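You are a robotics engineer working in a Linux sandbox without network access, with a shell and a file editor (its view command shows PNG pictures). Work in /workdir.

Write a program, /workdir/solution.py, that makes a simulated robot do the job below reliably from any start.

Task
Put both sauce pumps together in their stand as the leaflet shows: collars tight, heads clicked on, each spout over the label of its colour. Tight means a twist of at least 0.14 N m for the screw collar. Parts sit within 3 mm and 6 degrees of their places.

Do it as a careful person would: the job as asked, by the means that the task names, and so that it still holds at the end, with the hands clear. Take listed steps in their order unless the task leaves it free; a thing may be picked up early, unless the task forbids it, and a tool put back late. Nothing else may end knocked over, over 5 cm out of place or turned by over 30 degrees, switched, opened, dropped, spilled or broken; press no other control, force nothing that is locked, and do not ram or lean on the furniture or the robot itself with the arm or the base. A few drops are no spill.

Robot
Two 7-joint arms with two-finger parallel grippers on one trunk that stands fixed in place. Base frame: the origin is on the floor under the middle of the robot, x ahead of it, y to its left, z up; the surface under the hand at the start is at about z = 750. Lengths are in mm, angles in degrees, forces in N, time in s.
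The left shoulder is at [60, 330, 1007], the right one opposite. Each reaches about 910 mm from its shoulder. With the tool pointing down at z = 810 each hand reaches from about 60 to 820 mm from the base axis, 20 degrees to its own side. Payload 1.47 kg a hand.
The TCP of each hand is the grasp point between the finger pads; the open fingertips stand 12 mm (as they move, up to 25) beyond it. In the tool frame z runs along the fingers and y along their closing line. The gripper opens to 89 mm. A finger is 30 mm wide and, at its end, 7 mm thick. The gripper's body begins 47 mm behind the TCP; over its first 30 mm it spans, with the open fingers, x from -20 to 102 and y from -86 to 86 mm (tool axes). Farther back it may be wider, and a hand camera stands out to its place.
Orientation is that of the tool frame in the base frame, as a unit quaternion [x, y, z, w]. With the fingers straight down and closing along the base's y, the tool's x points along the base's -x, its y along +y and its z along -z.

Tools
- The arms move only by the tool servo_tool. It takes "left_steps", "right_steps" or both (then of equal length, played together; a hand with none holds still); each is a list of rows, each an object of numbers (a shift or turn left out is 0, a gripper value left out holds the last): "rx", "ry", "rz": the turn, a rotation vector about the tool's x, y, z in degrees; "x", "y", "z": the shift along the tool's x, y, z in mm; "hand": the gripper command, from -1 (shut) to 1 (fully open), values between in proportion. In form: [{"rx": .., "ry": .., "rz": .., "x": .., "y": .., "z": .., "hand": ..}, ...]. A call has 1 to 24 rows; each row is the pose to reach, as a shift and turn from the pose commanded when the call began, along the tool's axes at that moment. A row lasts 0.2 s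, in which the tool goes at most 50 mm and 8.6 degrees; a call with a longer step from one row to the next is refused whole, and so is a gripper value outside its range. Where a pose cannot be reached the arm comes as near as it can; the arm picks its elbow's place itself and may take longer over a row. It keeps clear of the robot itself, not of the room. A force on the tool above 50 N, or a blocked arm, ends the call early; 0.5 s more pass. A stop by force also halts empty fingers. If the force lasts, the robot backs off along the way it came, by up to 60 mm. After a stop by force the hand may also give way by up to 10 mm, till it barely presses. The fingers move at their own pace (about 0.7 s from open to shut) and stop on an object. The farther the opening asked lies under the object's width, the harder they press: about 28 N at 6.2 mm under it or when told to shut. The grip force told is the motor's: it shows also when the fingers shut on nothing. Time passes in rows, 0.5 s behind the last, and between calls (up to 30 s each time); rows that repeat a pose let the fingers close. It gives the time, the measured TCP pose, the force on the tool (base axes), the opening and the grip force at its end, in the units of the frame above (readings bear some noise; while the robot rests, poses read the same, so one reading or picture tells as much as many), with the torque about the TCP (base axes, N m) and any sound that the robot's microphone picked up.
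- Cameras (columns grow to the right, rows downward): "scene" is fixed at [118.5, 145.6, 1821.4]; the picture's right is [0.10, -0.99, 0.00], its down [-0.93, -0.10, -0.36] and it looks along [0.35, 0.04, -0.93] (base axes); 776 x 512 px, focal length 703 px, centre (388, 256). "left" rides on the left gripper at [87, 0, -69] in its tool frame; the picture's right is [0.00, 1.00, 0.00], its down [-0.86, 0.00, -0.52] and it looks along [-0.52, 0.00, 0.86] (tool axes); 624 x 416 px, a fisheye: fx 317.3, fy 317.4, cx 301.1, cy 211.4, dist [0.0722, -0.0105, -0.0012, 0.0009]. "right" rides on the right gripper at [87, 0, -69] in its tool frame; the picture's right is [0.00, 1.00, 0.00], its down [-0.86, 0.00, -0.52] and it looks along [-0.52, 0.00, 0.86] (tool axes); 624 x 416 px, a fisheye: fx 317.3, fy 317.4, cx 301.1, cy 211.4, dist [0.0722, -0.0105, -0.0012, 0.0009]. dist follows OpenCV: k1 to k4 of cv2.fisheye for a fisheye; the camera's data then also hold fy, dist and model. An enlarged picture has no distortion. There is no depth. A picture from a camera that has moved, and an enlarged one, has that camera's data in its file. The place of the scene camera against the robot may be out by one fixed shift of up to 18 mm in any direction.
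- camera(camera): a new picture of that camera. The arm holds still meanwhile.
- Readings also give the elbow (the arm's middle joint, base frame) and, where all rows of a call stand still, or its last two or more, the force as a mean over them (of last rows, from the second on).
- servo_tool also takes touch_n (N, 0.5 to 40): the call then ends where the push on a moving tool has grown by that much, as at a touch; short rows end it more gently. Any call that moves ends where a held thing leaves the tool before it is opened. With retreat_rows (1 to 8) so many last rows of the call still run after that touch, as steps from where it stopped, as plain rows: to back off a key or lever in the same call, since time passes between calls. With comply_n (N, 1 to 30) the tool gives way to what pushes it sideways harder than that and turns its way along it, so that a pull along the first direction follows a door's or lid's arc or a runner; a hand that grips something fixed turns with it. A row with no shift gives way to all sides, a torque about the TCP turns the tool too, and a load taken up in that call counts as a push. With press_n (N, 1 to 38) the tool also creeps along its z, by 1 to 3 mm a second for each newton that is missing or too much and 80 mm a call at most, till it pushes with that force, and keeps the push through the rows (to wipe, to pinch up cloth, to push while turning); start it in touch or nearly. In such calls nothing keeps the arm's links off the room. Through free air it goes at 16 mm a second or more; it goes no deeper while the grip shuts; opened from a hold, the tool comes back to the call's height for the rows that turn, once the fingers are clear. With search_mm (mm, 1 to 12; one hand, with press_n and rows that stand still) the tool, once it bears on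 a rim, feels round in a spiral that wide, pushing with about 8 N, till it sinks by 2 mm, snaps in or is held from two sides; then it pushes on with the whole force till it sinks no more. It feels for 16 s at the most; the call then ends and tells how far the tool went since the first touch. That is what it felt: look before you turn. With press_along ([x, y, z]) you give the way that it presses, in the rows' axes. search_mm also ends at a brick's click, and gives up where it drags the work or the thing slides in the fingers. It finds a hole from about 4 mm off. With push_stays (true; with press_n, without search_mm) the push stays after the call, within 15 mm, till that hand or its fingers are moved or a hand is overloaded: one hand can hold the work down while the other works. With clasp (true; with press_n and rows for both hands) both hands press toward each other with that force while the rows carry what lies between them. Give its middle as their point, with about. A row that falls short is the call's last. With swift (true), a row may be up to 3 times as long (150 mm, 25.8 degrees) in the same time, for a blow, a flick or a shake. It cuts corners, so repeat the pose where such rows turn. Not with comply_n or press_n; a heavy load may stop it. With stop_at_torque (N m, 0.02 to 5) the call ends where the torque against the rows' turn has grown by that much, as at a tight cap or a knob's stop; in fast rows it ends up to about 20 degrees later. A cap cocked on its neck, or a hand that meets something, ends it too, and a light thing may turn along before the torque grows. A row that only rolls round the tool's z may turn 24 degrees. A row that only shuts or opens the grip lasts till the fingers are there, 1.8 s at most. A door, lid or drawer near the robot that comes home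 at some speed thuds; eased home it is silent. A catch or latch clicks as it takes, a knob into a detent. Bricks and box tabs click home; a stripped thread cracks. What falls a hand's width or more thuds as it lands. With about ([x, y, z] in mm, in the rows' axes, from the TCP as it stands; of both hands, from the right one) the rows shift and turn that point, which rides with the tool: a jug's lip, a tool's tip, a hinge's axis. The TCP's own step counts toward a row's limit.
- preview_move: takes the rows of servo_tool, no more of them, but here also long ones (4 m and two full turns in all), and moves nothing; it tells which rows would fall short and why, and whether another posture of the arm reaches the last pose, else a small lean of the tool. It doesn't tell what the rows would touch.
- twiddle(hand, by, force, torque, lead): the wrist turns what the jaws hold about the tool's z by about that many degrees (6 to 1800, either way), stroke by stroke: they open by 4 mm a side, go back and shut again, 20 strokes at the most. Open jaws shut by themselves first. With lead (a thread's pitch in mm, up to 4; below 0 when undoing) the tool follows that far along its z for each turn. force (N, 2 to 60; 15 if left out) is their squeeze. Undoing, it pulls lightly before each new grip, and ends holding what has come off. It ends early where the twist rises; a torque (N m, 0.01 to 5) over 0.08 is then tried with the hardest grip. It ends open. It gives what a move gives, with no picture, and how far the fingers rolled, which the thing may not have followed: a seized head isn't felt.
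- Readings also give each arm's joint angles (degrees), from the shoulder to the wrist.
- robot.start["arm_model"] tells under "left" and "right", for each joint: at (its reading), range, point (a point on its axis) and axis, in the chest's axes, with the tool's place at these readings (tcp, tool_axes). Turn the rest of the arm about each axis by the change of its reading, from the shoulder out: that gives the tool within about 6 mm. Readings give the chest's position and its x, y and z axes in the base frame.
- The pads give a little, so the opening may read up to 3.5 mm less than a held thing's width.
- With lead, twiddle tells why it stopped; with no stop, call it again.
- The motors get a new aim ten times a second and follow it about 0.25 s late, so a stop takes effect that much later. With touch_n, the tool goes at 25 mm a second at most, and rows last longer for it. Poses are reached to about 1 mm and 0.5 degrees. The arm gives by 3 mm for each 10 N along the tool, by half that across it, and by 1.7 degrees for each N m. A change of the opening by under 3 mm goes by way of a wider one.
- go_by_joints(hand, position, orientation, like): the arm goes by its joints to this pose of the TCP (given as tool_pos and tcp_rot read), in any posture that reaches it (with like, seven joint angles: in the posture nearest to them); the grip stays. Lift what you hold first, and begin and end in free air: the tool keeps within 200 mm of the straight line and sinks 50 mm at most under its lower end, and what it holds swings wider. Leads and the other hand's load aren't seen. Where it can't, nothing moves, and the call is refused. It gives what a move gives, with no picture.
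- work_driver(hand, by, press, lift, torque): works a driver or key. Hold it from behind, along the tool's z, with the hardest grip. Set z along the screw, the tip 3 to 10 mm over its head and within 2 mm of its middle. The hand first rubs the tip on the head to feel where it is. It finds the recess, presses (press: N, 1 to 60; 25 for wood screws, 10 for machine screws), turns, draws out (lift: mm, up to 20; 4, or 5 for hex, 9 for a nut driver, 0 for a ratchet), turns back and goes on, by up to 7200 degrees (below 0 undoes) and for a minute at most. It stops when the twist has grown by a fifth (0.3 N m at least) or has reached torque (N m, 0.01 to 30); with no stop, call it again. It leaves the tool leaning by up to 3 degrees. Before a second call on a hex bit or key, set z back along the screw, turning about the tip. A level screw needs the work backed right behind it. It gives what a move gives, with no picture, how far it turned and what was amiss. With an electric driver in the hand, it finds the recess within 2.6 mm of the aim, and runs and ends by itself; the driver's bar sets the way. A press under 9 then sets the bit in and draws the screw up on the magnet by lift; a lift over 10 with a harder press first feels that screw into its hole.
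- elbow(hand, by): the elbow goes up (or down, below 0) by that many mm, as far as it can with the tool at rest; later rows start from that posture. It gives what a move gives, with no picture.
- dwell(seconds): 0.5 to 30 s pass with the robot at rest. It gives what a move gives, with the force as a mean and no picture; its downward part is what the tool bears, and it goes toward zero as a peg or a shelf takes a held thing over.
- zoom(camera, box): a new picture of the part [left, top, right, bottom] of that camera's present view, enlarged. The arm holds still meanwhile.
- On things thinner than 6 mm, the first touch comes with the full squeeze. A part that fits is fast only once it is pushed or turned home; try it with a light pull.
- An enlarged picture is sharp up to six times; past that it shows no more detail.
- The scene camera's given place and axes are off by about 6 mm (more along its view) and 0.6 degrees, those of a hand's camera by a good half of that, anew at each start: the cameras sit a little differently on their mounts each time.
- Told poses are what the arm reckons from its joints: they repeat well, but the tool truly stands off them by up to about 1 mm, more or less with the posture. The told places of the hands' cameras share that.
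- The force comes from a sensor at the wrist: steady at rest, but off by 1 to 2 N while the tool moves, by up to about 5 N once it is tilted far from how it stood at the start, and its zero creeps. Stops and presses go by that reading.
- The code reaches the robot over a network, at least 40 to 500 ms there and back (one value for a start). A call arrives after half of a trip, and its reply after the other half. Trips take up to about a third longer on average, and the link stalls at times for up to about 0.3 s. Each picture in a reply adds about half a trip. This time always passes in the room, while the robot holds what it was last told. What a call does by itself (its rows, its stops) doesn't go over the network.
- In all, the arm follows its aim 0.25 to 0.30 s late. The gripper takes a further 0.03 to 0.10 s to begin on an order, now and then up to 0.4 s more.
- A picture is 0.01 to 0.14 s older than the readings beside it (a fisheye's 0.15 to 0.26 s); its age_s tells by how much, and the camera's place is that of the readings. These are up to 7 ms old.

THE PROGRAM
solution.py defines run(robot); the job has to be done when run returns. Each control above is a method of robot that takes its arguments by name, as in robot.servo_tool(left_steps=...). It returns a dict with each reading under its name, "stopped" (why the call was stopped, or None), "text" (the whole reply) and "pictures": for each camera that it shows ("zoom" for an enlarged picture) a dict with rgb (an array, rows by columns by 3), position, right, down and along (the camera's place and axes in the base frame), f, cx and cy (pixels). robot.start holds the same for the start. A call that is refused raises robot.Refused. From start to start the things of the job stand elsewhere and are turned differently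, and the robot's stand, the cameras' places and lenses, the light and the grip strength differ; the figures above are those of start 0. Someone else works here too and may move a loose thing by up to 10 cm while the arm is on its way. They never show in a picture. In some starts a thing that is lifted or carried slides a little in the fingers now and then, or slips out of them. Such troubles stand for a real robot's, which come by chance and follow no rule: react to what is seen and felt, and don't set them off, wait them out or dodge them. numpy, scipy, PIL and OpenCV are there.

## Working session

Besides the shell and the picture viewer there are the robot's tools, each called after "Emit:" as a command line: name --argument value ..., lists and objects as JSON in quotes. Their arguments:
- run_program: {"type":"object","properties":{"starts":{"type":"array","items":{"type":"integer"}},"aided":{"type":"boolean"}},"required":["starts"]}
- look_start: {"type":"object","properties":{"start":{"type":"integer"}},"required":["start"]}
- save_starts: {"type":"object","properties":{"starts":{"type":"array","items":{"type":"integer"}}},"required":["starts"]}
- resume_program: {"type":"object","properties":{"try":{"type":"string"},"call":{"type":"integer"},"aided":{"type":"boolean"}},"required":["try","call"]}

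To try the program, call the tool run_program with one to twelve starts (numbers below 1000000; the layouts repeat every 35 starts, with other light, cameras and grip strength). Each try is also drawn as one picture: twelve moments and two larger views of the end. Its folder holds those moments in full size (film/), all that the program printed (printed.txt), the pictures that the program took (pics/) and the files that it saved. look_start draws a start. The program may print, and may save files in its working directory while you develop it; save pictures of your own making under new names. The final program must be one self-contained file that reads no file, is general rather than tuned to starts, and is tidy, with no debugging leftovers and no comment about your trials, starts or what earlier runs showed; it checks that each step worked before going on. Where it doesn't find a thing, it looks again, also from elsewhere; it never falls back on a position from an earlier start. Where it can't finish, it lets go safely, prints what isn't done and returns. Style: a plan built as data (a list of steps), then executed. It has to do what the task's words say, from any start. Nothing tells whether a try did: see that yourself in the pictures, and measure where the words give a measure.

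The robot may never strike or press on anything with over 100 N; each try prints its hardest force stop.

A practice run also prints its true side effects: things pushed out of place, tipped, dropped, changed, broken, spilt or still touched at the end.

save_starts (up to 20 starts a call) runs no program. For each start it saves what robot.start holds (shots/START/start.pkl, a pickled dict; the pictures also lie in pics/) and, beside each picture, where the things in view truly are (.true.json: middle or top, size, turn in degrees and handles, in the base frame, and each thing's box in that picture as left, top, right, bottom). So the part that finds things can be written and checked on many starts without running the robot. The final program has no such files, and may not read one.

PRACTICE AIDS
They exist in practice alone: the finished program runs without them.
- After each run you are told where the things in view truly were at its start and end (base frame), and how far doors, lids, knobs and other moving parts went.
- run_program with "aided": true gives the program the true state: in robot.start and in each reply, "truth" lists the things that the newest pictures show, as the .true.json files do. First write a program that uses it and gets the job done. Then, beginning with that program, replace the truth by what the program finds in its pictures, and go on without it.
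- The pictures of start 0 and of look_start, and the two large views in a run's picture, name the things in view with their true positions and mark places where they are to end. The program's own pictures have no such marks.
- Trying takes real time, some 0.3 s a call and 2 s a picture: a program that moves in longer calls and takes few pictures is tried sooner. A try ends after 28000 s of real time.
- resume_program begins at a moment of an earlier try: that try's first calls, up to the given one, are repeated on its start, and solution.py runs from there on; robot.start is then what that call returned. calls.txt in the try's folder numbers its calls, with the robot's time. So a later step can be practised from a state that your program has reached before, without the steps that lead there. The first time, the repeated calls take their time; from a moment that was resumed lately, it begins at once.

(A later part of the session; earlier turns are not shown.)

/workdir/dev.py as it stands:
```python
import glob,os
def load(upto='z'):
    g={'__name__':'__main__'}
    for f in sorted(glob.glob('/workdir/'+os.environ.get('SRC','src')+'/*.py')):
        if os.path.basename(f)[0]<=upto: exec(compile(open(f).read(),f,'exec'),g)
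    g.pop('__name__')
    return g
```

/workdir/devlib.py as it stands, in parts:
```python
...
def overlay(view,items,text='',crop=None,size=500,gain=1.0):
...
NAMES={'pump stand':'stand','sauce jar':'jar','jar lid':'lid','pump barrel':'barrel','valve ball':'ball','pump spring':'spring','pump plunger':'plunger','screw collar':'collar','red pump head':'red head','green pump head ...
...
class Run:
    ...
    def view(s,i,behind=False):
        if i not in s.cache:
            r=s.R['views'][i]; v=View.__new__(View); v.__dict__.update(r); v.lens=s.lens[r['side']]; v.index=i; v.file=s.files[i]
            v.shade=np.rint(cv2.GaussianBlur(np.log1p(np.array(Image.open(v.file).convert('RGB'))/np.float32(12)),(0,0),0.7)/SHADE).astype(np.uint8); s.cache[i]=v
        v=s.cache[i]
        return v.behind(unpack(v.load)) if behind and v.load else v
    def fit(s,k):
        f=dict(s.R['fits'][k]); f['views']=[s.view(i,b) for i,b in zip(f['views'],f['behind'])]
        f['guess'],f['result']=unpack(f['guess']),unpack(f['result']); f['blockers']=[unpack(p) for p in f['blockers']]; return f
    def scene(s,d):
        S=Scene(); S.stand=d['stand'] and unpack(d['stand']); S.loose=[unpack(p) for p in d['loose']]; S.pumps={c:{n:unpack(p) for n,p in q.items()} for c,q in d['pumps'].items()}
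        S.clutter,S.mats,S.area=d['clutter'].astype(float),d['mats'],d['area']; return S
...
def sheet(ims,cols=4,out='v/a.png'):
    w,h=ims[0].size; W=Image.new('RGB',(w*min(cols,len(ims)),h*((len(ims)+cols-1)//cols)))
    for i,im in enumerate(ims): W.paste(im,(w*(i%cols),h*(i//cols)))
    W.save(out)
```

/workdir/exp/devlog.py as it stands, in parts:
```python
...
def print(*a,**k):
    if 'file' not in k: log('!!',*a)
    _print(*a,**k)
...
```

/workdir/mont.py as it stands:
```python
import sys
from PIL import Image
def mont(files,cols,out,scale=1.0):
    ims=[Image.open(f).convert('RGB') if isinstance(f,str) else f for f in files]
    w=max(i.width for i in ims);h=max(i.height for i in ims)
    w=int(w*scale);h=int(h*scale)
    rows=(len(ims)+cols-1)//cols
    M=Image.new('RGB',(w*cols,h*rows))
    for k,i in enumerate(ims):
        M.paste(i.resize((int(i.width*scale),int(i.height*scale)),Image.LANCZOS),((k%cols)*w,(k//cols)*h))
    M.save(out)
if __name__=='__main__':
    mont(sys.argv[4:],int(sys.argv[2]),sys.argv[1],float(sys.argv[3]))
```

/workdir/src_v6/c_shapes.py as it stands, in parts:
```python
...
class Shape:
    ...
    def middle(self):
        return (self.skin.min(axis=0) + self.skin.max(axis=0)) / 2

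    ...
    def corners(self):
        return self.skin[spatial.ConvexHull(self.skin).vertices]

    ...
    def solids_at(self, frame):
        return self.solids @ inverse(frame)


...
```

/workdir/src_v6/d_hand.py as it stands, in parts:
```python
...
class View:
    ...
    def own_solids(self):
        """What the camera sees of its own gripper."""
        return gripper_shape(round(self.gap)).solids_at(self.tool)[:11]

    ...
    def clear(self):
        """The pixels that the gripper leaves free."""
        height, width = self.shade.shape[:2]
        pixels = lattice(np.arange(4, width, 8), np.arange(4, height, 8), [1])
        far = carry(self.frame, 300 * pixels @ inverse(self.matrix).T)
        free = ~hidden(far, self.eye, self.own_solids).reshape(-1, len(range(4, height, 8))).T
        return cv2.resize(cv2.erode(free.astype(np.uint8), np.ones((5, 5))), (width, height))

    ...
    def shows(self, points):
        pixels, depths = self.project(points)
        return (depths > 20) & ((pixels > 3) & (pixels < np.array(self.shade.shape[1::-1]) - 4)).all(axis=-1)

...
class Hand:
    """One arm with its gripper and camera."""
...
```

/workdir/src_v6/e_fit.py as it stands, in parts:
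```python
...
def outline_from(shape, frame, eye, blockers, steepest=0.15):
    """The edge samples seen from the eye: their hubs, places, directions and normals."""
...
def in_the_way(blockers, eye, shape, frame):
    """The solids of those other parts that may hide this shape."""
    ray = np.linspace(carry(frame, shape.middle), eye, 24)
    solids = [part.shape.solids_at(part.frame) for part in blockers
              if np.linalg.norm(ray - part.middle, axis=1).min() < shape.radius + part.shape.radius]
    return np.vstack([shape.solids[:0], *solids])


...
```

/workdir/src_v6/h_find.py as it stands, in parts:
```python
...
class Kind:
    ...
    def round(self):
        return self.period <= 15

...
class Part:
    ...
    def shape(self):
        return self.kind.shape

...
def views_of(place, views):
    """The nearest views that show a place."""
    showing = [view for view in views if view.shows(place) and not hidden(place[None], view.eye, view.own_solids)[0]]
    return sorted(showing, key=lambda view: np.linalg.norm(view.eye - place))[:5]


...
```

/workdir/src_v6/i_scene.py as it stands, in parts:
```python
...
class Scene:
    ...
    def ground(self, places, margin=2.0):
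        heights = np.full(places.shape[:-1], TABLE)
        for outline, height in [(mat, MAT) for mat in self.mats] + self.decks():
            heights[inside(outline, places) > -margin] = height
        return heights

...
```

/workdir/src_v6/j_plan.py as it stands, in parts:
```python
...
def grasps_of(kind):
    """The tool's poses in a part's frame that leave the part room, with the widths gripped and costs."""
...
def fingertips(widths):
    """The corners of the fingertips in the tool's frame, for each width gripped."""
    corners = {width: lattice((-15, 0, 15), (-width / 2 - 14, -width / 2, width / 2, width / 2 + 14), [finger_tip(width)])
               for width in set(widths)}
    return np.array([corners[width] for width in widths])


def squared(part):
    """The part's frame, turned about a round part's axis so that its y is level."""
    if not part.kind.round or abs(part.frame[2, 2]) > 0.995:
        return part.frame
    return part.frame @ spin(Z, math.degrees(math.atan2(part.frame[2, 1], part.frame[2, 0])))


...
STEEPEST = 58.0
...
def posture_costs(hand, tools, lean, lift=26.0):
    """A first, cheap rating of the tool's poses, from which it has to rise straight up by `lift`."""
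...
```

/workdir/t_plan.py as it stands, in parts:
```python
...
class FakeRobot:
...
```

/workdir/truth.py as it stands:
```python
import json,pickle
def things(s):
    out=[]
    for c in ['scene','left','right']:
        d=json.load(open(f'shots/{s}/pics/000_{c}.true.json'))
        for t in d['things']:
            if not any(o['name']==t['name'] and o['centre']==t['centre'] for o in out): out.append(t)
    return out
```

```bash
cd /workdir; export OMP_NUM_THREADS=1 OPENBLAS_NUM_THREADS=1; cat > t_ghost.py <<'E'
from devlib import *
def depth_in(points,other):
    s=other.shape.solids_at(other.frame)
    if not len(s): return np.full(len(points),-99.)
    return (-(np.einsum('skj,nj->nsk',s[...,:3],points)+s[...,3]).max(axis=2)).max(axis=1)
def shown(p,views,blockers):
    a=b=0
    for v in views:
        a+=v.shows(outline_from(p.shape,p.frame,v.eye,np.vstack([v.own_solids,in_the_way(blockers,v.eye,p.shape,p.frame)]))[1]).sum()
        b+=len(outline_from(p.shape,p.frame,v.eye,v.own_solids[:0])[1])
    return a/max(b,1)
for name in sys.argv[1:]:
    R=Run(name)
    for k,f0 in enumerate(R.R['fits']):
        if f0['slack'] is not None or f0['result'][2]<1.1: continue
        f=R.fit(k); r=f['result']; kn=r.kind.name
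        c=[t for v in f['views'] for t in v.truth if NAMES.get(t['name'])==kn]
        e=min([np.linalg.norm(r.middle-t['centre']) for t in c],default=999)
        d=np.max([depth_in(r.skin,o) for o in f['blockers']],axis=0)
        print(name[4:],k,kn,f"b{f['guess'].belief:.1f}>{r.belief:.1f} t{r.tilt:.0f} at {r.middle.round()} err {e:.0f} in {np.mean(d>2):.2f} max {d.max():.0f} shown {shown(r,f['views'],f['blockers']):.2f}",'GHOST' if e>12 else '',flush=True)
        R.cache.clear()
E
python3 t_ghost.py 021_start{13,15,16,17,19,22,27,28,29,33,45,47} 020_start{37,59} > /tmp/gh.txt; grep GHOST /tmp/gh.txt; echo; grep -v GHOST /tmp/gh.txt | awk '$(NF-4)>0.01 || $NF<0.8'; grep -vc GHOST /tmp/gh.txt
```

```text
start15 0 green head b1.5>2.9 t23 at [ 382. -286.  767.] err 999 in 0.00 max -99 shown 1.00 GHOST
start17 16 jar b1.0>1.3 t16 at [583. 185. 797.] err 20 in 0.50 max 18 shown 0.45 GHOST
start17 18 jar b0.7>2.0 t42 at [854. 157. 774.] err 248 in 0.00 max -99 shown 1.00 GHOST
start17 25 jar b0.8>1.3 t16 at [582. 185. 797.] err 20 in 0.46 max 18 shown 0.46 GHOST
start17 30 jar b1.1>1.3 t89 at [597. 151. 823.] err 29 in 0.11 max 23 shown 0.77 GHOST
start22 39 lid b1.3>2.6 t25 at [582. 126. 770.] err 72 in 0.65 max 20 shown 0.07 GHOST
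start22 40 lid b1.1>2.4 t0 at [605.  70. 786.] err 42 in 0.69 max 17 shown 0.12 GHOST
start22 44 lid b2.8>3.8 t19 at [559.  11. 763.] err 91 in 0.60 max 21 shown 0.05 GHOST
start22 45 lid b0.8>3.8 t36 at [560.  15. 763.] err 88 in 0.53 max 23 shown 0.02 GHOST
start22 48 lid b1.5>3.3 t24 at [598. 120. 808.] err 49 in 0.74 max 24 shown 0.10 GHOST
start22 49 lid b1.6>2.2 t18 at [598. 120. 804.] err 50 in 0.70 max 24 shown 0.12 GHOST
start22 50 lid b2.3>2.6 t16 at [580.  27. 809.] err 40 in 0.68 max 24 shown 0.24 GHOST
start27 3 spring b0.6>1.5 t24 at [477. -23. 779.] err 212 in 0.00 max -32 shown 1.00 GHOST
start27 67 spring b1.3>4.3 t38 at [532. 160. 793.] err 39 in 0.79 max 24 shown 0.02 GHOST
start27 77 spring b1.0>1.5 t24 at [ 485. -208.  786.] err 387 in 0.00 max -32 shown 1.00 GHOST
start27 78 spring b1.0>1.8 t35 at [675.   3. 793.] err 230 in 0.00 max -70 shown 1.00 GHOST
start33 0 barrel b0.6>1.4 t38 at [583. 460. 789.] err 428 in 0.52 max 24 shown 0.20 GHOST
start33 12 jar b0.8>1.1 t30 at [604. 175. 796.] err 24 in 0.47 max 24 shown 0.34 GHOST
start33 73 barrel b0.8>1.1 t92 at [778.  67. 767.] err 124 in 0.00 max -87 shown 1.00 GHOST
start33 74 barrel b1.8>2.9 t53 at [595. 159. 788.] err 158 in 0.77 max 24 shown 0.08 GHOST
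start33 75 barrel b1.6>3.1 t154 at [577. 236. 801.] err 182 in 0.77 max 24 shown 0.02 GHOST
start45 51 barrel b0.8>1.4 t43 at [767. 152. 816.] err 152 in 0.57 max 23 shown 0.31 GHOST
start45 52 barrel b0.6>1.5 t27 at [741. 212. 811.] err 151 in 0.60 max 18 shown 0.33 GHOST
start45 54 barrel b1.9>1.8 t73 at [727. 209. 777.] err 132 in 0.62 max 21 shown 0.06 GHOST
start45 55 collar b1.6>1.4 t85 at [553. 368. 770.] err 594 in 0.00 max -99 shown 1.00 GHOST
start45 56 collar b1.6>1.4 t86 at [553. 379. 769.] err 604 in 0.00 max -99 shown 1.00 GHOST
start45 57 collar b2.0>1.8 t18 at [755. 152. 810.] err 445 in 0.69 max 24 shown 0.12 GHOST
start45 58 collar b0.8>1.4 t29 at [738. 251. 807.] err 523 in 0.60 max 23 shown 0.14 GHOST
start45 59 barrel b0.9>1.2 t178 at [732. 233. 838.] err 168 in 0.46 max 23 shown 0.61 GHOST
start45 61 collar b0.8>1.4 t116 at [737. 160. 863.] err 451 in 0.08 max 4 shown 0.93 GHOST
start45 70 collar b1.5>2.3 t35 at [767. 145. 801.] err 444 in 0.58 max 24 shown 0.03 GHOST
start45 71 collar b0.8>1.3 t28 at [738. 252. 809.] err 525 in 0.53 max 24 shown 0.20 GHOST
start45 72 collar b1.3>1.1 t70 at [696. 113. 866.] err 393 in 0.00 max -1 shown 1.00 GHOST
start45 74 collar b1.1>1.2 t66 at [746. 215. 866.] err 504 in 0.27 max 10 shown 0.59 GHOST
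start45 90 collar b1.0>1.1 t5 at [760. -65. 767.] err 284 in 0.00 max -88 shown 1.00 GHOST
start45 92 barrel b1.8>2.0 t16 at [751. 143. 809.] err 18 in 0.73 max 24 shown 0.05 GHOST
start45 95 collar b1.0>1.5 t49 at [823. 239. 813.] err 554 in 0.04 max 7 shown 0.22 GHOST
start45 96 collar b1.0>1.2 t61 at [783. 107. 823.] err 425 in 0.02 max 4 shown 0.44 GHOST
start45 101 collar b1.1>1.1 t2 at [759. -65. 772.] err 283 in 0.00 max -87 shown 1.00 GHOST
start45 102 collar b1.0>1.1 t1 at [ 759. -155.  772.] err 244 in 0.00 max -99 shown 1.00 GHOST
start45 104 collar b1.1>1.8 t163 at [779. 240. 806.] err 531 in 0.79 max 22 shown 0.06 GHOST
start45 105 collar b1.0>1.6 t66 at [738. 177. 868.] err 467 in 0.00 max -2 shown 1.00 GHOST
start45 184 collar b0.9>1.1 t1 at [758. -65. 772.] err 233 in 0.00 max -99 shown 1.00 GHOST
start45 191 collar b1.2>1.1 t39 at [731. 236. 809.] err 108 in 0.61 max 24 shown 0.29 GHOST
start45 192 collar b0.7>1.1 t95 at [713. 252. 817.] err 120 in 0.00 max 1 shown 0.63 GHOST
start45 195 collar b0.9>1.2 t1 at [759. -65. 772.] err 233 in 0.00 max -99 shown 1.00 GHOST
start45 198 collar b1.5>2.0 t82 at [821. 767. 774.] err 634 in 0.00 max -99 shown 1.00 GHOST
start45 204 collar b1.0>1.8 t14 at [709. 162. 803.] err 72 in 0.51 max 23 shown 0.20 GHOST
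start45 205 collar b1.0>1.2 t30 at [738. 253. 809.] err 122 in 0.53 max 23 shown 0.20 GHOST
start45 206 collar b1.1>1.5 t68 at [748. 229. 876.] err 84 in 0.04 max 5 shown 0.93 GHOST
start45 209 collar b0.9>1.1 t1 at [ 758. -155.  773.] err 317 in 0.00 max -99 shown 1.00 GHOST
start45 210 collar b1.1>1.2 t89 at [508. -73. 774.] err 329 in 0.00 max -99 shown 1.00 GHOST
start45 212 collar b0.9>1.2 t1 at [736. 252. 809.] err 121 in 0.47 max 20 shown 0.32 GHOST
start45 213 collar b0.8>1.4 t3 at [710. 165. 811.] err 65 in 0.44 max 22 shown 0.33 GHOST
start45 215 collar b1.1>1.3 t68 at [748. 229. 878.] err 85 in 0.04 max 7 shown 0.94 GHOST
start47 30 lid b1.2>3.0 t29 at [687. 187. 770.] err 85 in 0.67 max 24 shown 0.04 GHOST
start47 32 lid b2.1>2.2 t3 at [669. 189. 801.] err 49 in 0.60 max 24 shown 0.35 GHOST
start47 33 lid b2.3>2.6 t1 at [670. 190. 797.] err 54 in 0.66 max 23 shown 0.24 GHOST
start37 164 green head b0.9>1.1 t13 at [655.  37. 756.] err 999 in 0.00 max -52 shown 1.00 GHOST
start37 166 green head b2.4>3.1 t180 at [654.  39. 764.] err 999 in 0.00 max -52 shown 1.00 GHOST
start59 14 jar b0.6>1.4 t55 at [679. 316. 793.] err 54 in 0.33 max 24 shown 0.84 GHOST

start22 41 lid b1.6>1.5 t52 at [582.  76. 822.] err 1 in 0.00 max 1 shown 0.68 
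start27 79 spring b1.7>1.9 t0 at [526. 177. 823.] err 6 in 0.15 max 6 shown 0.68 
start28 55 barrel b1.9>2.9 t1 at [580. 307. 819.] err 1 in 0.48 max 24 shown 0.65 
start45 99 collar b2.0>1.7 t10 at [ 525. -226.  757.] err 5 in 0.16 max 7 shown 0.39 
start45 109 collar b2.0>1.4 t15 at [ 526. -226.  759.] err 3 in 0.06 max 4 shown 0.41 
86
```

```bash
cd /workdir; grep -n "FORCED\|!!\|== \|  pick\|^ *[0-9]* #[0-9]* *pick\|scene[0-9]" runs/021_start45/log.txt | cut -c1-190 | tr -s ' ' | sed -n 1,90p
```

```text
1: 0 #0 == find the stand and the parts
2: 52 #34 scene0 10 views: lid:3.0 lid:2.7 gh:2.6 col:2.2 bar:2.2 spr:2.2 plu:2.1 bal:1.8 col:2.0(t15) plu:1.2 missing {'stand': 1, 'jar': 2, 'barrel': 1, 'ball': 1, 'spring': 1, 'red h
4: 157 #67 scene1 18 views: gh:2.7 lid:2.6 lid:2.5 rh:2.5 bar:2.2 jar:2.4(t7) bar:2.1 col:2.0 jar:2.3(t5) plu:1.9 spr:1.9 col:2.1(t16) bal:1.8 bal:1.8 spr:1.6 plu:2.1 missing {}
5: 157 #67 == fit the jar of the red pump
6: 157 #67 pick jar [712.6 600.4 798.7] t5 cost 2.0 left tilt 11 yaw 67 tip [ 0. -3.1 54.4] w52.0
23: 204 #94 == fit the jar of the green pump
24: 204 #94 pick jar [801.6 590.9 799.7] t7 cost 11.5 left tilt 32 yaw -0 tip [-2.5 44.8 75.7] w2.5
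37: 238 #118 pick jar [747. 463.1 801.5] t0 cost 2.2 left tilt 15 yaw -30 tip [ 0. 8.9 56. ] w52.0
54: 277 #146 == fit the lid of the red pump
55: 277 #146 pick lid [654.3 367.6 767. ] t0 cost 1.3 left tilt 15 yaw -78 tip [0. 6.8 7.7] w54.0
72: 319 #174 == fit the lid of the green pump
73: 319 #174 pick lid [609. 498.6 767.2] t1 cost 1.3 left tilt 15 yaw 129 tip [ 0. -6.8 7.7] w54.0
77: 331 #183 !! While trying to fit the lid of the green pump: the lid is not where it was thought to be.
80: 370 #209 scene2 5 views: gh:2.7 rh:2.5 bar:2.2 bar:2.1 col:2.0 plu:1.9 spr:1.9 col:2.1(t16) bal:1.8 bal:1.8 spr:1.6 plu:2.1 lid:3.1 missing {}
81: 370 #209 pick lid [629.4 437. 767.6] t0 cost 1.4 left tilt 15 yaw -49 tip [ 0. -6.8 7.7] w54.0
98: 408 #235 == fit the barrel of the red pump
99: 408 #235 pick barrel [ 598.7 -338.7 804.4] t0 cost 6.2 right tilt 0 yaw -70 tip [-0. 0. 94.5] w26.8
107: 442 #252 FORCED DROP barrel [611.4 56.5 802.4]
108: 446 #255 !! While trying to fit the barrel of the red pump: the barrel slipped out of the fingers.
111: 492 #282 scene3 5 views: gh:2.7 rh:2.5 bar:2.1 spr:1.9 col:2.1(t16) spr:1.6 col:2.0 plu:1.5 bal:1.9 bal:2.1 plu:1.2 bar:2.1(t87) missing {}
112: 492 #282 pick barrel [791.7 -75.1 812.6] t0 cost 9.3 right tilt 30 yaw 33 tip [ 1. -0. 98.3] w26.8
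117: 514 #294 !! While trying to fit the barrel of the red pump: the fingers did not close well on the barrel.
119: 539 #314 scene4 5 views: gh:2.7 rh:2.5 col:2.1(t16) col:2.0 plu:1.5 bal:1.9 bar:2.1(t87) bar:1.3 spr:1.4 spr:1.7 bal:2.2 plu:1.1 missing {}
120: 539 #314 pick barrel [792.9 -75.3 811.9] t2 cost 9.7 right tilt 29 yaw -144 tip [ 1. 0. 98.3] w26.8
125: 568 #325 !! While trying to fit the barrel of the red pump: the fingers did not close well on the barrel.
128: 620 #352 scene5 5 views: gh:2.7 rh:2.5 col:2.1(t16) col:2.0 plu:1.5 bal:1.9 bar:2.1(t87) bar:1.2 spr:1.7 bal:2.0 plu:1.2 spr:2.0 missing {}
129: 620 #352 pick barrel [793.8 -75.7 811.2] t1 cost 9.8 right tilt 30 yaw -7 tip [ 4.4 -4.4 101.3] w26.8
142: 660 #375 pick barrel [537.7 253.4 803.2] t1 cost 1.1 left tilt 15 yaw -91 tip [ 0.4 0.3 98.1] w26.8
150: 692 #392 FORCED DROP barrel [692. 166.4 905.2]
151: 696 #395 !! While trying to fit the barrel of the red pump: the barrel slipped out of the fingers.
167: 968 #498 scene6 5 views: gh:2.7 rh:2.5 col:2.1(t16) spr:1.7 plu:1.2 spr:2.0 plu:2.0 bal:1.8 bar:1.2(t87) bal:2.1 bar:1.2(t178) missing {'collar': 1}
168: 968 #498 pick barrel [627.8 125.5 766.6] t87 cost 24.0 left tilt 3 yaw -103 tip [ 8. -0. 9.] w26.8
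176: 999 #514 FORCED DROP barrel [551.6 245.1 817. ]
177: 1003 #517 !! While trying to fit the barrel of the red pump: the barrel slipped out of the fingers.
189: 1183 #611 scene7 5 views: gh:2.7 rh:2.5 col:2.1(t16) spr:1.7 plu:1.2 spr:2.0 plu:2.0 bal:2.1 bar:0.9(t177) bal:2.8 bar:2.4(t87) missing {'collar': 1}
190: 1183 #611 pick barrel [545.2 290.3 766.8] t87 cost 11.5 left tilt 42 yaw 108 tip [-2.1 -0. 48.6] w26.8
203: 1224 #636 pick barrel [644. 373.2 811.5] t0 cost 1.3 left tilt 15 yaw -106 tip [-0.4 0.4 98.1] w26.8
221: 1272 #666 == fit the barrel of the green pump
222: 1272 #666 pick barrel [732.1 233.1 837.2] t177 cost 28.0 left tilt 57 yaw -18 tip [ 0. 12.4 14.5] w26.8
226: 1288 #675 !! While trying to fit the barrel of the green pump: the barrel is not where it was thought to be.
238: 1488 #772 scene8 5 views: gh:2.7 rh:2.5 col:2.1(t16) spr:1.7 plu:1.2 spr:2.0 plu:2.0 bal:2.2 bal:1.8 bar:2.0(t16) missing {'collar': 1}
239: 1488 #772 !! While trying to fit the barrel of the green pump: no barrel is in sight that can be taken.
250: 1743 #891 scene9 17 views: gh:2.6 rh:2.5 col:2.0(t15) spr:1.5 plu:1.4 spr:1.7 plu:1.9 bal:1.8 bal:1.5 bar:1.2(t15) missing {'collar': 1}
253: 1831 #932 scene10 26 views: gh:2.6 rh:2.7 col:2.0(t16) spr:1.5 plu:1.4 plu:1.9 bal:1.7 bal:1.5 bar:1.6(t16) col:1.4(t15) spr:2.3 missing {}
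254: 1831 #932 !! While trying to fit the barrel of the green pump: no barrel is in sight that can be taken.
255: 1906 #988 scene11 17 views: gh:2.5 rh:2.5 col:1.8(t16) spr:1.6 plu:1.3 plu:2.1 bal:2.1 bal:1.9 bar:1.8(t17) col:1.8(t15) spr:1.6 missing {}
256: 1906 #988 !! While trying to fit the barrel of the green pump: no barrel is in sight that can be taken.
258: 2018 #1047 scene12 17 views: gh:2.7 rh:2.6 col:1.8(t16) spr:1.5 plu:1.3 plu:2.1 bal:2.1 bal:1.8 col:1.8(t16) spr:1.7 bar:2.0(t87) missing {}
259: 2018 #1047 pick barrel [578.4 146.7 766.1] t87 cost 14.3 left tilt 44 yaw 62 tip [-4.8 -1.3 51.4] w26.8
272: 2057 #1071 pick barrel [596.9 447.2 811.5] t1 cost 1.2 left tilt 14 yaw 91 tip [ 0.4 -0.3 98.1] w26.8
290: 2104 #1101 == fit the ball of the red pump
291: 2104 #1101 pick ball [645.5 99.2 756.3] t0 cost 6.7 left tilt 0 yaw -105 tip [ -2.8 -10.6 4. ] w14
311: 2156 #1133 == fit the ball of the green pump
312: 2156 #1133 pick ball [759.2 48.6 757. ] t0 cost 9.2 left tilt 30 yaw -150 tip [9.5 5.5 9.9] w14
332: 2206 #1165 == fit the spring of the red pump
333: 2206 #1165 pick spring [ 629.6 -135.2 785.8] t1 cost 2.6 left tilt 15 yaw 104 tip [-1.8 0.5 47.2] w18.6
352: 2253 #1196 == fit the spring of the green pump
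353: 2253 #1196 pick spring [ 757.5 -240.6 784.1] t1 cost 7.5 right tilt 15 yaw 75 tip [-1.3 -1.3 47.2] w18.6
366: 2302 #1221 pick spring [611.9 57.6 784.4] t1 cost 2.5 left tilt 15 yaw -105 tip [ 0.5 -1.8 47.2] w18.6
385: 2355 #1253 == fit the plunger of the red pump
386: 2355 #1253 pick plunger [526.5 56.8 783.7] t0 cost 0.6 left tilt 15 yaw 60 tip [-1. -1.8 52.3] w10.0
403: 2396 #1281 == fit the plunger of the green pump
404: 2396 #1281 pick plunger [641. -75.2 791.2] t0 cost 0.7 left tilt 15 yaw 30 tip [ 1.8 1. 52.3] w10.0
421: 2435 #1310 == fit the collar of the red pump
422: 2435 #1310 pick collar [ 526.3 -225.7 761.6] t16 cost 16.8 left tilt 8 yaw 32 tip [-1.1 -0.6 4.2] w37.2
441: 2500 #1339 == tighten the collar of the red pump
450: 2608 #1356 == fit the collar of the green pump
451: 2608 #1356 pick collar [ 526.4 -225.6 761.7] t16 cost 1.0 left tilt 8 yaw 33 tip [-1.1 -0.6 4.2] w37.2
453: 2616 #1362 !! While trying to fit the collar of the green pump: the collar is not where it was thought to be.
459: 2703 #1406 scene13 5 views: rh:2.6 gh:2.7 missing {'collar': 1}
460: 2703 #1406 !! While trying to fit the collar of the green pump: no collar is in sight that can be taken.
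468: 2917 #1516 scene14 17 views: rh:2.5 gh:2.5 missing {'collar': 1}
474: 3031 #1569 !! While trying to fit the collar of the green pump: the right arm fell short of its aim.
475: 3036 #1571 !! While trying to fit the collar of the green pump: no collar is in sight that can be taken.
479: 3168 #1648 scene15 17 views: rh:2.6 gh:2.5 col:2.0(t82) missing {}
480: 3168 #1648 pick collar [821. 767.1 774.2] t82 cost 41.7 left tilt 55 yaw -10 tip [ 2.7 0.7 14.7] w37.2
482: 3175 #1652 !! While trying to fit the collar of the green pump: the collar is not where it was thought to be.
484: 3192 #1667 scene16 4 views: rh:2.6 gh:2.5 missing {'collar': 1}
485: 3192 #1667 !! While trying to fit the collar of the green pump: no collar is in sight that can be taken.
494: 3417 #1768 scene17 17 views: rh:2.7 gh:2.7 missing {'collar': 1}
504: 3616 #1858 scene18 26 views: rh:2.7 gh:2.7 missing {'collar': 1}
505: 3616 #1858 !! While trying to fit the collar of the green pump: no collar is in sight that can be taken.
506: 3624 #1860 !! Not done: fit the collar of the green pump; tighten the collar of the green pump; fit the head of the red pump; fit the head of the green pump; see that the red spout is 
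```

```bash
cd /workdir; sed -n '99,128p;129,152p' runs/021_start45/log.txt | cut -c1-200 | tr -s ' '; python3 - <<'E'
from devlib import *
R=Run('021_start45')
last={}
for i,v in enumerate(R.R['views']):
    c=[(t['centre'],t['tilt']) for t in v['truth'] if t['name']=='screw collar']
    for x in c:
        k=str(x)
        if k not in last: print(i,v['call'],x)
        last[k]=i
print(last)
E
```

```text
 408 #235 pick barrel [ 598.7 -338.7 804.4] t0 cost 6.2 right tilt 0 yaw -70 tip [-0. 0. 94.5] w26.8
 423 #241 fit36 v53 barrel b=2.55 d=[-0.3 -1.8 -0.8] r=[ 0.4 0. -0.1] tilt 0.1 err [ 0.4 -2.4 0.6] truetilt 0
 427 #242 . servo_tool [ 598.6 -340.7 910.5] F [ 0.1 0.1 -0.1] gap 48.8 []
 428 #244 fit37 v54 barrel b=2.71 d=[-0.1 -0.1 -0.1] r=[-0.1 -0.1 -0. ] tilt 0.1 err [ 0.3 -2.5 0.5] truetilt 0
 432 #246 . servo_tool [ 598.6 -340.6 870.1] F [-0.1 0.3 0.2] gap 40.8 []
 434 #248 weigh [ 0.1 0. -1.1] 1.1 gap 26.0
 435 #249 gap 26.0 sq 22.2
 435 #249 set_down [611.7 57.6 750. ] tilt 0
 442 #252 FORCED DROP barrel [611.4 56.5 802.4]
 446 #255 !! While trying to fit the barrel of the red pump: the barrel slipped out of the fingers.
 448 #257 look_round [610.5 56.2 922.2]
 492 #282 fit38 v61 closer barrel b=1.50>2.06 at [627.8 126. 767. ] tilt 87 err [0.8 1. 1. ] truetilt 87
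 492 #282 scene3 5 views: gh:2.7 rh:2.5 bar:2.1 spr:1.9 col:2.1(t16) spr:1.6 col:2.0 plu:1.5 bal:1.9 bal:2.1 plu:1.2 bar:2.1(t87) missing {}
 492 #282 pick barrel [791.7 -75.1 812.6] t0 cost 9.3 right tilt 30 yaw 33 tip [ 1. -0. 98.3] w26.8
 504 #288 fit39 v62 barrel b=3.14 d=[ 0.5 0.2 -0.1] r=[-0.1 0.1 0. ] tilt 0.1 err [ 1.2 -0.8 1.4] truetilt 0
 508 #289 . servo_tool [765.7 -92.1 914.1] F [-0.7 -0.1 1.5] gap 48.8 []
 509 #291 fit40 v63 barrel b=3.08 d=[ 0.1 0.3 -0.7] r=[ 0.1 -0.1 0. ] tilt 0.0 err [ 1.4 -0.5 0.7] truetilt 0
 513 #293 . servo_tool [783.3 -80.7 877.9] F [-0.4 -0.6 2. ] gap 40.8 []
 514 #294 !! While trying to fit the barrel of the red pump: the fingers did not close well on the barrel.
 516 #296 look_round [792.4 -74.5 811.7]
 539 #314 scene4 5 views: gh:2.7 rh:2.5 col:2.1(t16) col:2.0 plu:1.5 bal:1.9 bar:2.1(t87) bar:1.3 spr:1.4 spr:1.7 bal:2.2 plu:1.1 missing {}
 539 #314 pick barrel [792.9 -75.3 811.9] t2 cost 9.7 right tilt 29 yaw -144 tip [ 1. 0. 98.3] w26.8
 558 #319 fit41 v69 barrel b=3.17 d=[-1.2 -0.9 -1.6] r=[-0.9 -1.5 -0. ] tilt 0.1 err [-1.3 -1.2 -0.7] truetilt 0
 562 #320 . servo_tool [766.7 -94.4 911.6] F [-0.6 -0.4 1.8] gap 49.2 []
 563 #322 fit42 v70 barrel b=2.67 d=[-0.1 0.1 -0.4] r=[-0.2 0.2 -0. ] tilt 0.2 err [-1.4 -1.1 -1.1] truetilt 0
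 567 #324 . servo_tool [782.9 -82.6 877.2] F [-0.6 0. 1.6] gap 41.2 []
 568 #325 !! While trying to fit the barrel of the red pump: the fingers did not close well on the barrel.
 571 #327 look_round [791.6 -76.1 809.9]
 620 #352 fit43 v77 closer spring b=1.51>1.95 at [ 629.7 -136.5 783.7] tilt 1 err [ 0.7 -1.5 -5.3] truetilt 0
 620 #352 scene5 5 views: gh:2.7 rh:2.5 col:2.1(t16) col:2.0 plu:1.5 bal:1.9 bar:2.1(t87) bar:1.2 spr:1.7 bal:2.0 plu:1.2 spr:2.0 missing {}
 620 #352 pick barrel [793.8 -75.7 811.2] t1 cost 9.8 right tilt 30 yaw -7 tip [ 4.4 -4.4 101.3] w26.8
 630 #356 fit44 v78 barrel b=3.69 d=[ 0.4 -0.4 0. ] r=[ 0.5 -0.1 -0.1] tilt 0.2 err [ 1.1 -1.2 0.2] truetilt 0
 634 #357 . servo_tool [768.5 -73.5 915.9] F [-0.2 0.3 1. ] gap 48.4 []
 635 #359 fit45 v79 barrel b=3.58 d=[0. 0.1 0.3] r=[ 0. -0.1 -0.1] tilt 0.2 err [ 1.2 -1.1 0.5] truetilt 0
 639 #361 . servo_tool [788.2 -74.4 880.8] F [-0.2 0.2 1.1] gap 40.4 []
 642 #363 weigh [ 0. -0.1 -1.1] 1.1 gap 26.0
 643 #364 gap 26.0 sq 21.9
 643 #364 set_down [536.7 252.6 750. ] tilt 0
 652 #369 fit46 v80 held barrel b=3.11 d=[-0.6 -1. 0. ] r=[-0.7 0.8 0.4] tilt 1.0 err [ 0.2 -0.1 0.3] truetilt 0
 654 #370 . servo_tool [530.9 251.5 880.4] F [-0.9 -0.3 0.6] gap 26.0 []
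 656 #371 . servo_tool [531. 251.3 873. ] F [ 0. -0.2 1.8] gap 26.0 ['stopped in row 9 : TOUCH']
 656 #371 let_go foot [537.1 252.7 750.8]
 660 #375 fit47 v81 barrel b=2.65 d=[ 0.6 0.7 -0.6] r=[-0.5 0.7 -0.4] tilt 0.8 err [ 0.7 -0.6 0.2] truetilt 0
 660 #375 pick barrel [537.7 253.4 803.2] t1 cost 1.1 left tilt 15 yaw -91 tip [ 0.4 0.3 98.1] w26.8
 673 #382 fit48 v82 barrel b=2.70 d=[0.1 1.7 0.7] r=[ 0.4 -0.7 0.1] tilt 0.1 err [0.8 1.1 0.9] truetilt 0
 677 #383 . servo_tool [538. 238.5 911.6] F [-0.4 0.4 0.7] gap 48.8 []
 678 #385 fit49 v83 barrel b=2.69 d=[-0. 0.3 -0.4] r=[ 0. -0. -0.1] tilt 0.1 err [0.8 1.4 0.5] truetilt 0
 682 #387 . servo_tool [537.1 249.5 872.4] F [-0.2 0.5 0.9] gap 40.8 []
 685 #389 weigh [-0.2 -0.1 -1. ] 1.0 gap 26.8
 686 #390 gap 26.8 sq 21.5
 686 #390 insert barrel red [733.5 146. 766. ]
 692 #392 FORCED DROP barrel [692. 166.4 905.2]
 696 #395 !! While trying to fit the barrel of the red pump: the barrel slipped out of the fingers.
 696 #395 look_round [ 664.9 159.9 1024.3]
0 5 ([550.0, 174.0, 758.0], 0)
0 5 ([525.0, -225.0, 762.0], 14)
84 398 ([595.0, 214.0, 8.0], 180)
311 1329 ([767.0, 184.0, 960.0], 3)
312 1333 ([736.0, 143.0, 923.0], 1)
313 1339 ([736.0, 145.0, 875.0], 0)
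316 1356 ([735.0, 146.0, 868.0], 0)
{'([550.0, 174.0, 758.0], 0)': 83, '([525.0, -225.0, 762.0], 14)': 310, '([595.0, 214.0, 8.0], 180)': 465, '([767.0, 184.0, 960.0], 3)': 311, '([736.0, 143.0, 923.0], 1)': 312, '([736.0, 145.0, 875.0], 0)': 315, '([735.0, 146.0, 868.0], 0)': 465}
```

```bash
cd /workdir; export OMP_NUM_THREADS=1 OPENBLAS_NUM_THREADS=1; grep -n "FORCED\|!!\|== \|^ *[0-9]* #[0-9]* *pick\|scene[0-9]" runs/021_start16/log.txt | cut -c1-190 | tr -s ' ' | tail -22; cat > /tmp/p16.py <<'E'
from t_plan import *
R=Run('021_start16'); S=R.scene(R.R['scenes'][5]); F=FakeRobot(16); H=[Hand(F,'left'),Hand(F,'right')]
p=[p for p in S.loose if p.kind.name=='plunger'][0]
print(p.middle,p.tilt,p.corners[:,2].min(),S.ground(p.corners),S.mats)
grasps,widths,gc=grasps_of(p.kind); picks=squared(p)@grasps; tips=fingertips(widths)
soles=tips@picks[:,:3,:3].transpose(0,2,1)+picks[:,None,:3,3]
lift=(soles[...,2]-S.ground(soles)).min(axis=1)
ok=np.isfinite(posture_costs(H[0],picks,STEEPEST))
print(ok.sum(),np.sort(lift[ok])[::-1][:10])
print([ (t['centre'],t['tilt']) for t in R.R['views'][R.R['scenes'][5]['views'][3]]['truth'] if 'plunger' in t['name']])
V=[R.view(i) for i in R.R['scenes'][5]['views']]
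sheet([overlay(v,[(p.shape,p.frame,(0,255,0))],crop=2.5) for v in views_of(p.middle,V)[:3]])
E
PYTHONPATH=.:$PYTHONPATH python3 /tmp/p16.py;  grep -n "FORCED\|!!\|== \|^ *[0-9]* #[0-9]* *pick\|scene[0-9]\|blue\|closer" runs/021_start27/log.txt | cut -c1-190 | tr -s ' ' | sed -n '/spring of the red/,/plunger of the red/p'
```

```text
197: 839 #399 pick spring [328.7 154.7 783.4] t1 cost 2.9 right tilt 1 yaw 120 tip [-3. -5.2 47. ] w18.6
216: 898 #431 == fit the plunger of the red pump
217: 898 #431 pick plunger [349.4 111.8 784.4] t0 cost 0.0 left tilt 0 yaw -135 tip [-0. 0. 52.] w10.0
225: 932 #448 FORCED DROP plunger [469.3 146.6 916.7]
226: 937 #451 !! While trying to fit the plunger of the red pump: the plunger slipped out of the fingers.
229: 976 #473 scene3 5 views: gh:2.2 col:2.0 col:1.8 plu:2.7 rh:2.8 plu:2.0(t95) missing {}
230: 976 #473 pick plunger [ 460. -368.9 783.4] t0 cost 0.4 right tilt 0 yaw 90 tip [ 0. 0. 52.] w10.0
238: 1012 #488 FORCED DROP plunger [572.7 104.9 922. ]
240: 1017 #491 !! While trying to fit the plunger of the red pump: the plunger slipped out of the fingers.
243: 1064 #516 scene4 5 views: gh:2.2 col:2.0 col:1.8 rh:2.8 plu:2.0(t95) plu:2.2(t95) missing {}
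244: 1064 #516 pick plunger [587.5 43. 757.6] t95 cost 12.3 left tilt 5 yaw -76 tip [-2. 0. 45.] w10.0
257: 1119 #542 pick plunger [548.2 462.2 767.2] t94 cost 10.4 left tilt 49 yaw -60 tip [ 4.9 -0. 49.4] w10.0
270: 1170 #565 pick plunger [549.7 460.6 792.2] t0 cost 3.3 left tilt 0 yaw -15 tip [-7.8 -7.8 52. ] w10.0
287: 1225 #593 == fit the plunger of the green pump
288: 1225 #593 !! While trying to fit the plunger of the green pump: no plunger is in sight that can be taken.
289: 1326 #647 scene5 17 views: gh:2.3 col:2.0 col:1.7 rh:2.1 plu:1.8(t95) missing {}
290: 1326 #647 !! While trying to fit the plunger of the green pump: no plunger is in sight that can be taken.
291: 1426 #699 scene6 17 views: gh:2.4 col:2.2 col:1.8 rh:2.2 plu:1.8(t96) missing {}
292: 1426 #699 !! While trying to fit the plunger of the green pump: no plunger is in sight that can be taken.
293: 1537 #754 scene7 18 views: gh:2.3 col:2.0 col:1.9 rh:2.3 plu:1.8(t95) missing {}
294: 1537 #754 !! While trying to fit the plunger of the green pump: no plunger is in sight that can be taken.
295: 1555 #756 !! Not done: fit the plunger of the green pump; fit the collar of the red pump; tighten the collar of the red pump; fit the collar of the green pump; tighten the collar of t
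[414.26 309.72 758.05] 95.43949765967304 750.0279190982804 [750. 750. 750. 750. 750. 750. 750. 750. 750. 750. 750. 750. 750. 750. 750. 750. 750. 750. 750. 750. 750. 750. 750. 750. 750. 750. 750. 758. 750. 750. 750. 750. 750. 750. 750. 750. 750. 750. 750.
 750. 750. 750. 750. 750. 750. 750. 750. 750. 750. 750. 750. 750. 750. 750. 750. 750. 750. 750. 750. 750.] [array([[329.47, 324.82],
       [588.18, 310.24],
       [600.6 , 530.61],
       [341.88, 545.19]]), array([[ 338.84, -281.06],
       [ 599.84, -281.06],
       [ 599.84,  -41.06],
       [ 338.84,  -41.06]])]
2814 [ 0.25  0.25  0.04  0.04 -0.19 -0.19 -0.22 -0.22 -0.43 -0.43]
[([414.0, 310.0, 758.0], 95), ([537.0, 149.0, 871.0], 0)]
176: 744 #374 == fit the spring of the red pump
177: 744 #374 pick spring [382.2 167.3 780.3] t0 cost 1.8 left tilt 0 yaw 45 tip [ 0. -0. 47.] w18.6
185: 774 #390 FORCED DROP spring [526.8 175.8 917.4]
187: 779 #393 !! While trying to fit the spring of the red pump: the spring slipped out of the fingers.
189: 828 #414 fit67 v85 closer spring b=1.33>4.35 at [531.5 159.9 793.2] tilt 38 err [ 5.5 -15.1 -35.8] truetilt 0
190: 828 #414 scene3 5 views: rh:2.5 col:2.0 col:1.9 spr:3.9(t90) gh:2.5 plu:2.0 plu:2.1 spr:4.3(t38) missing {}
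191: 828 #414 pick spring [ 453.3 -275.8 759.1] t90 cost 13.7 left tilt 45 yaw -99 tip [ 4.9 -0. 43.4] w18.6
206: 892 #441 bore_is_blue red
208: 899 #447 blue False
210: 899 #447 == fit the spring of the green pump
211: 899 #447 !! While trying to fit the spring of the green pump: no spring is in sight that can be taken.
212: 983 #497 scene4 15 views: rh:2.5 col:2.1 col:1.9 gh:2.1 plu:2.1 plu:1.9 spr:1.2(t39) missing {}
213: 983 #497 !! While trying to fit the spring of the green pump: no spring is in sight that can be taken.
214: 1071 #546 scene5 16 views: rh:2.5 col:2.2 col:1.8 gh:2.2 plu:2.0 plu:2.1 spr:1.1(t40) missing {}
215: 1071 #546 !! While trying to fit the spring of the green pump: no spring is in sight that can be taken.
216: 1200 #598 fit75 v138 closer spring b=0.93>0.77 at [653.2 3.3 791.2] tilt 38 err [ 127.2 -171.7 -37.8] truetilt 0
217: 1222 #604 fit76 v140 closer spring b=0.64>0.95 at [475.4 -74.5 760.3] tilt 27 err [ -50.6 -249.5 -68.7] truetilt 0
218: 1254 #610 fit77 v142 closer spring b=1.04>1.48 at [ 484.8 -207.8 785.7] tilt 24 err [ -41.2 -382.8 -43.3] truetilt 0
219: 1277 #616 fit78 v144 closer spring b=0.99>1.77 at [675. 3. 793.4] tilt 35 err [ 149. -172. -35.6] truetilt 0
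220: 1308 #623 fit79 v146 closer spring b=1.68>1.92 at [525.6 176.6 823.4] tilt 0 err [-0.4 1.6 -5.6] truetilt 0
221: 1308 #623 scene6 15 views: rh:2.5 col:2.3 col:1.9 gh:2.2 plu:2.0 plu:2.1 spr:1.9 missing {}
222: 1308 #623 pick spring [525.6 176.6 823.4] t0 cost 13.2 left tilt 0 yaw 90 tip [-3. 5.2 50. ] w18.6
237: 1359 #648 bore_is_blue green
239: 1367 #653 blue False
241: 1367 #653 == fit the plunger of the red pump
```

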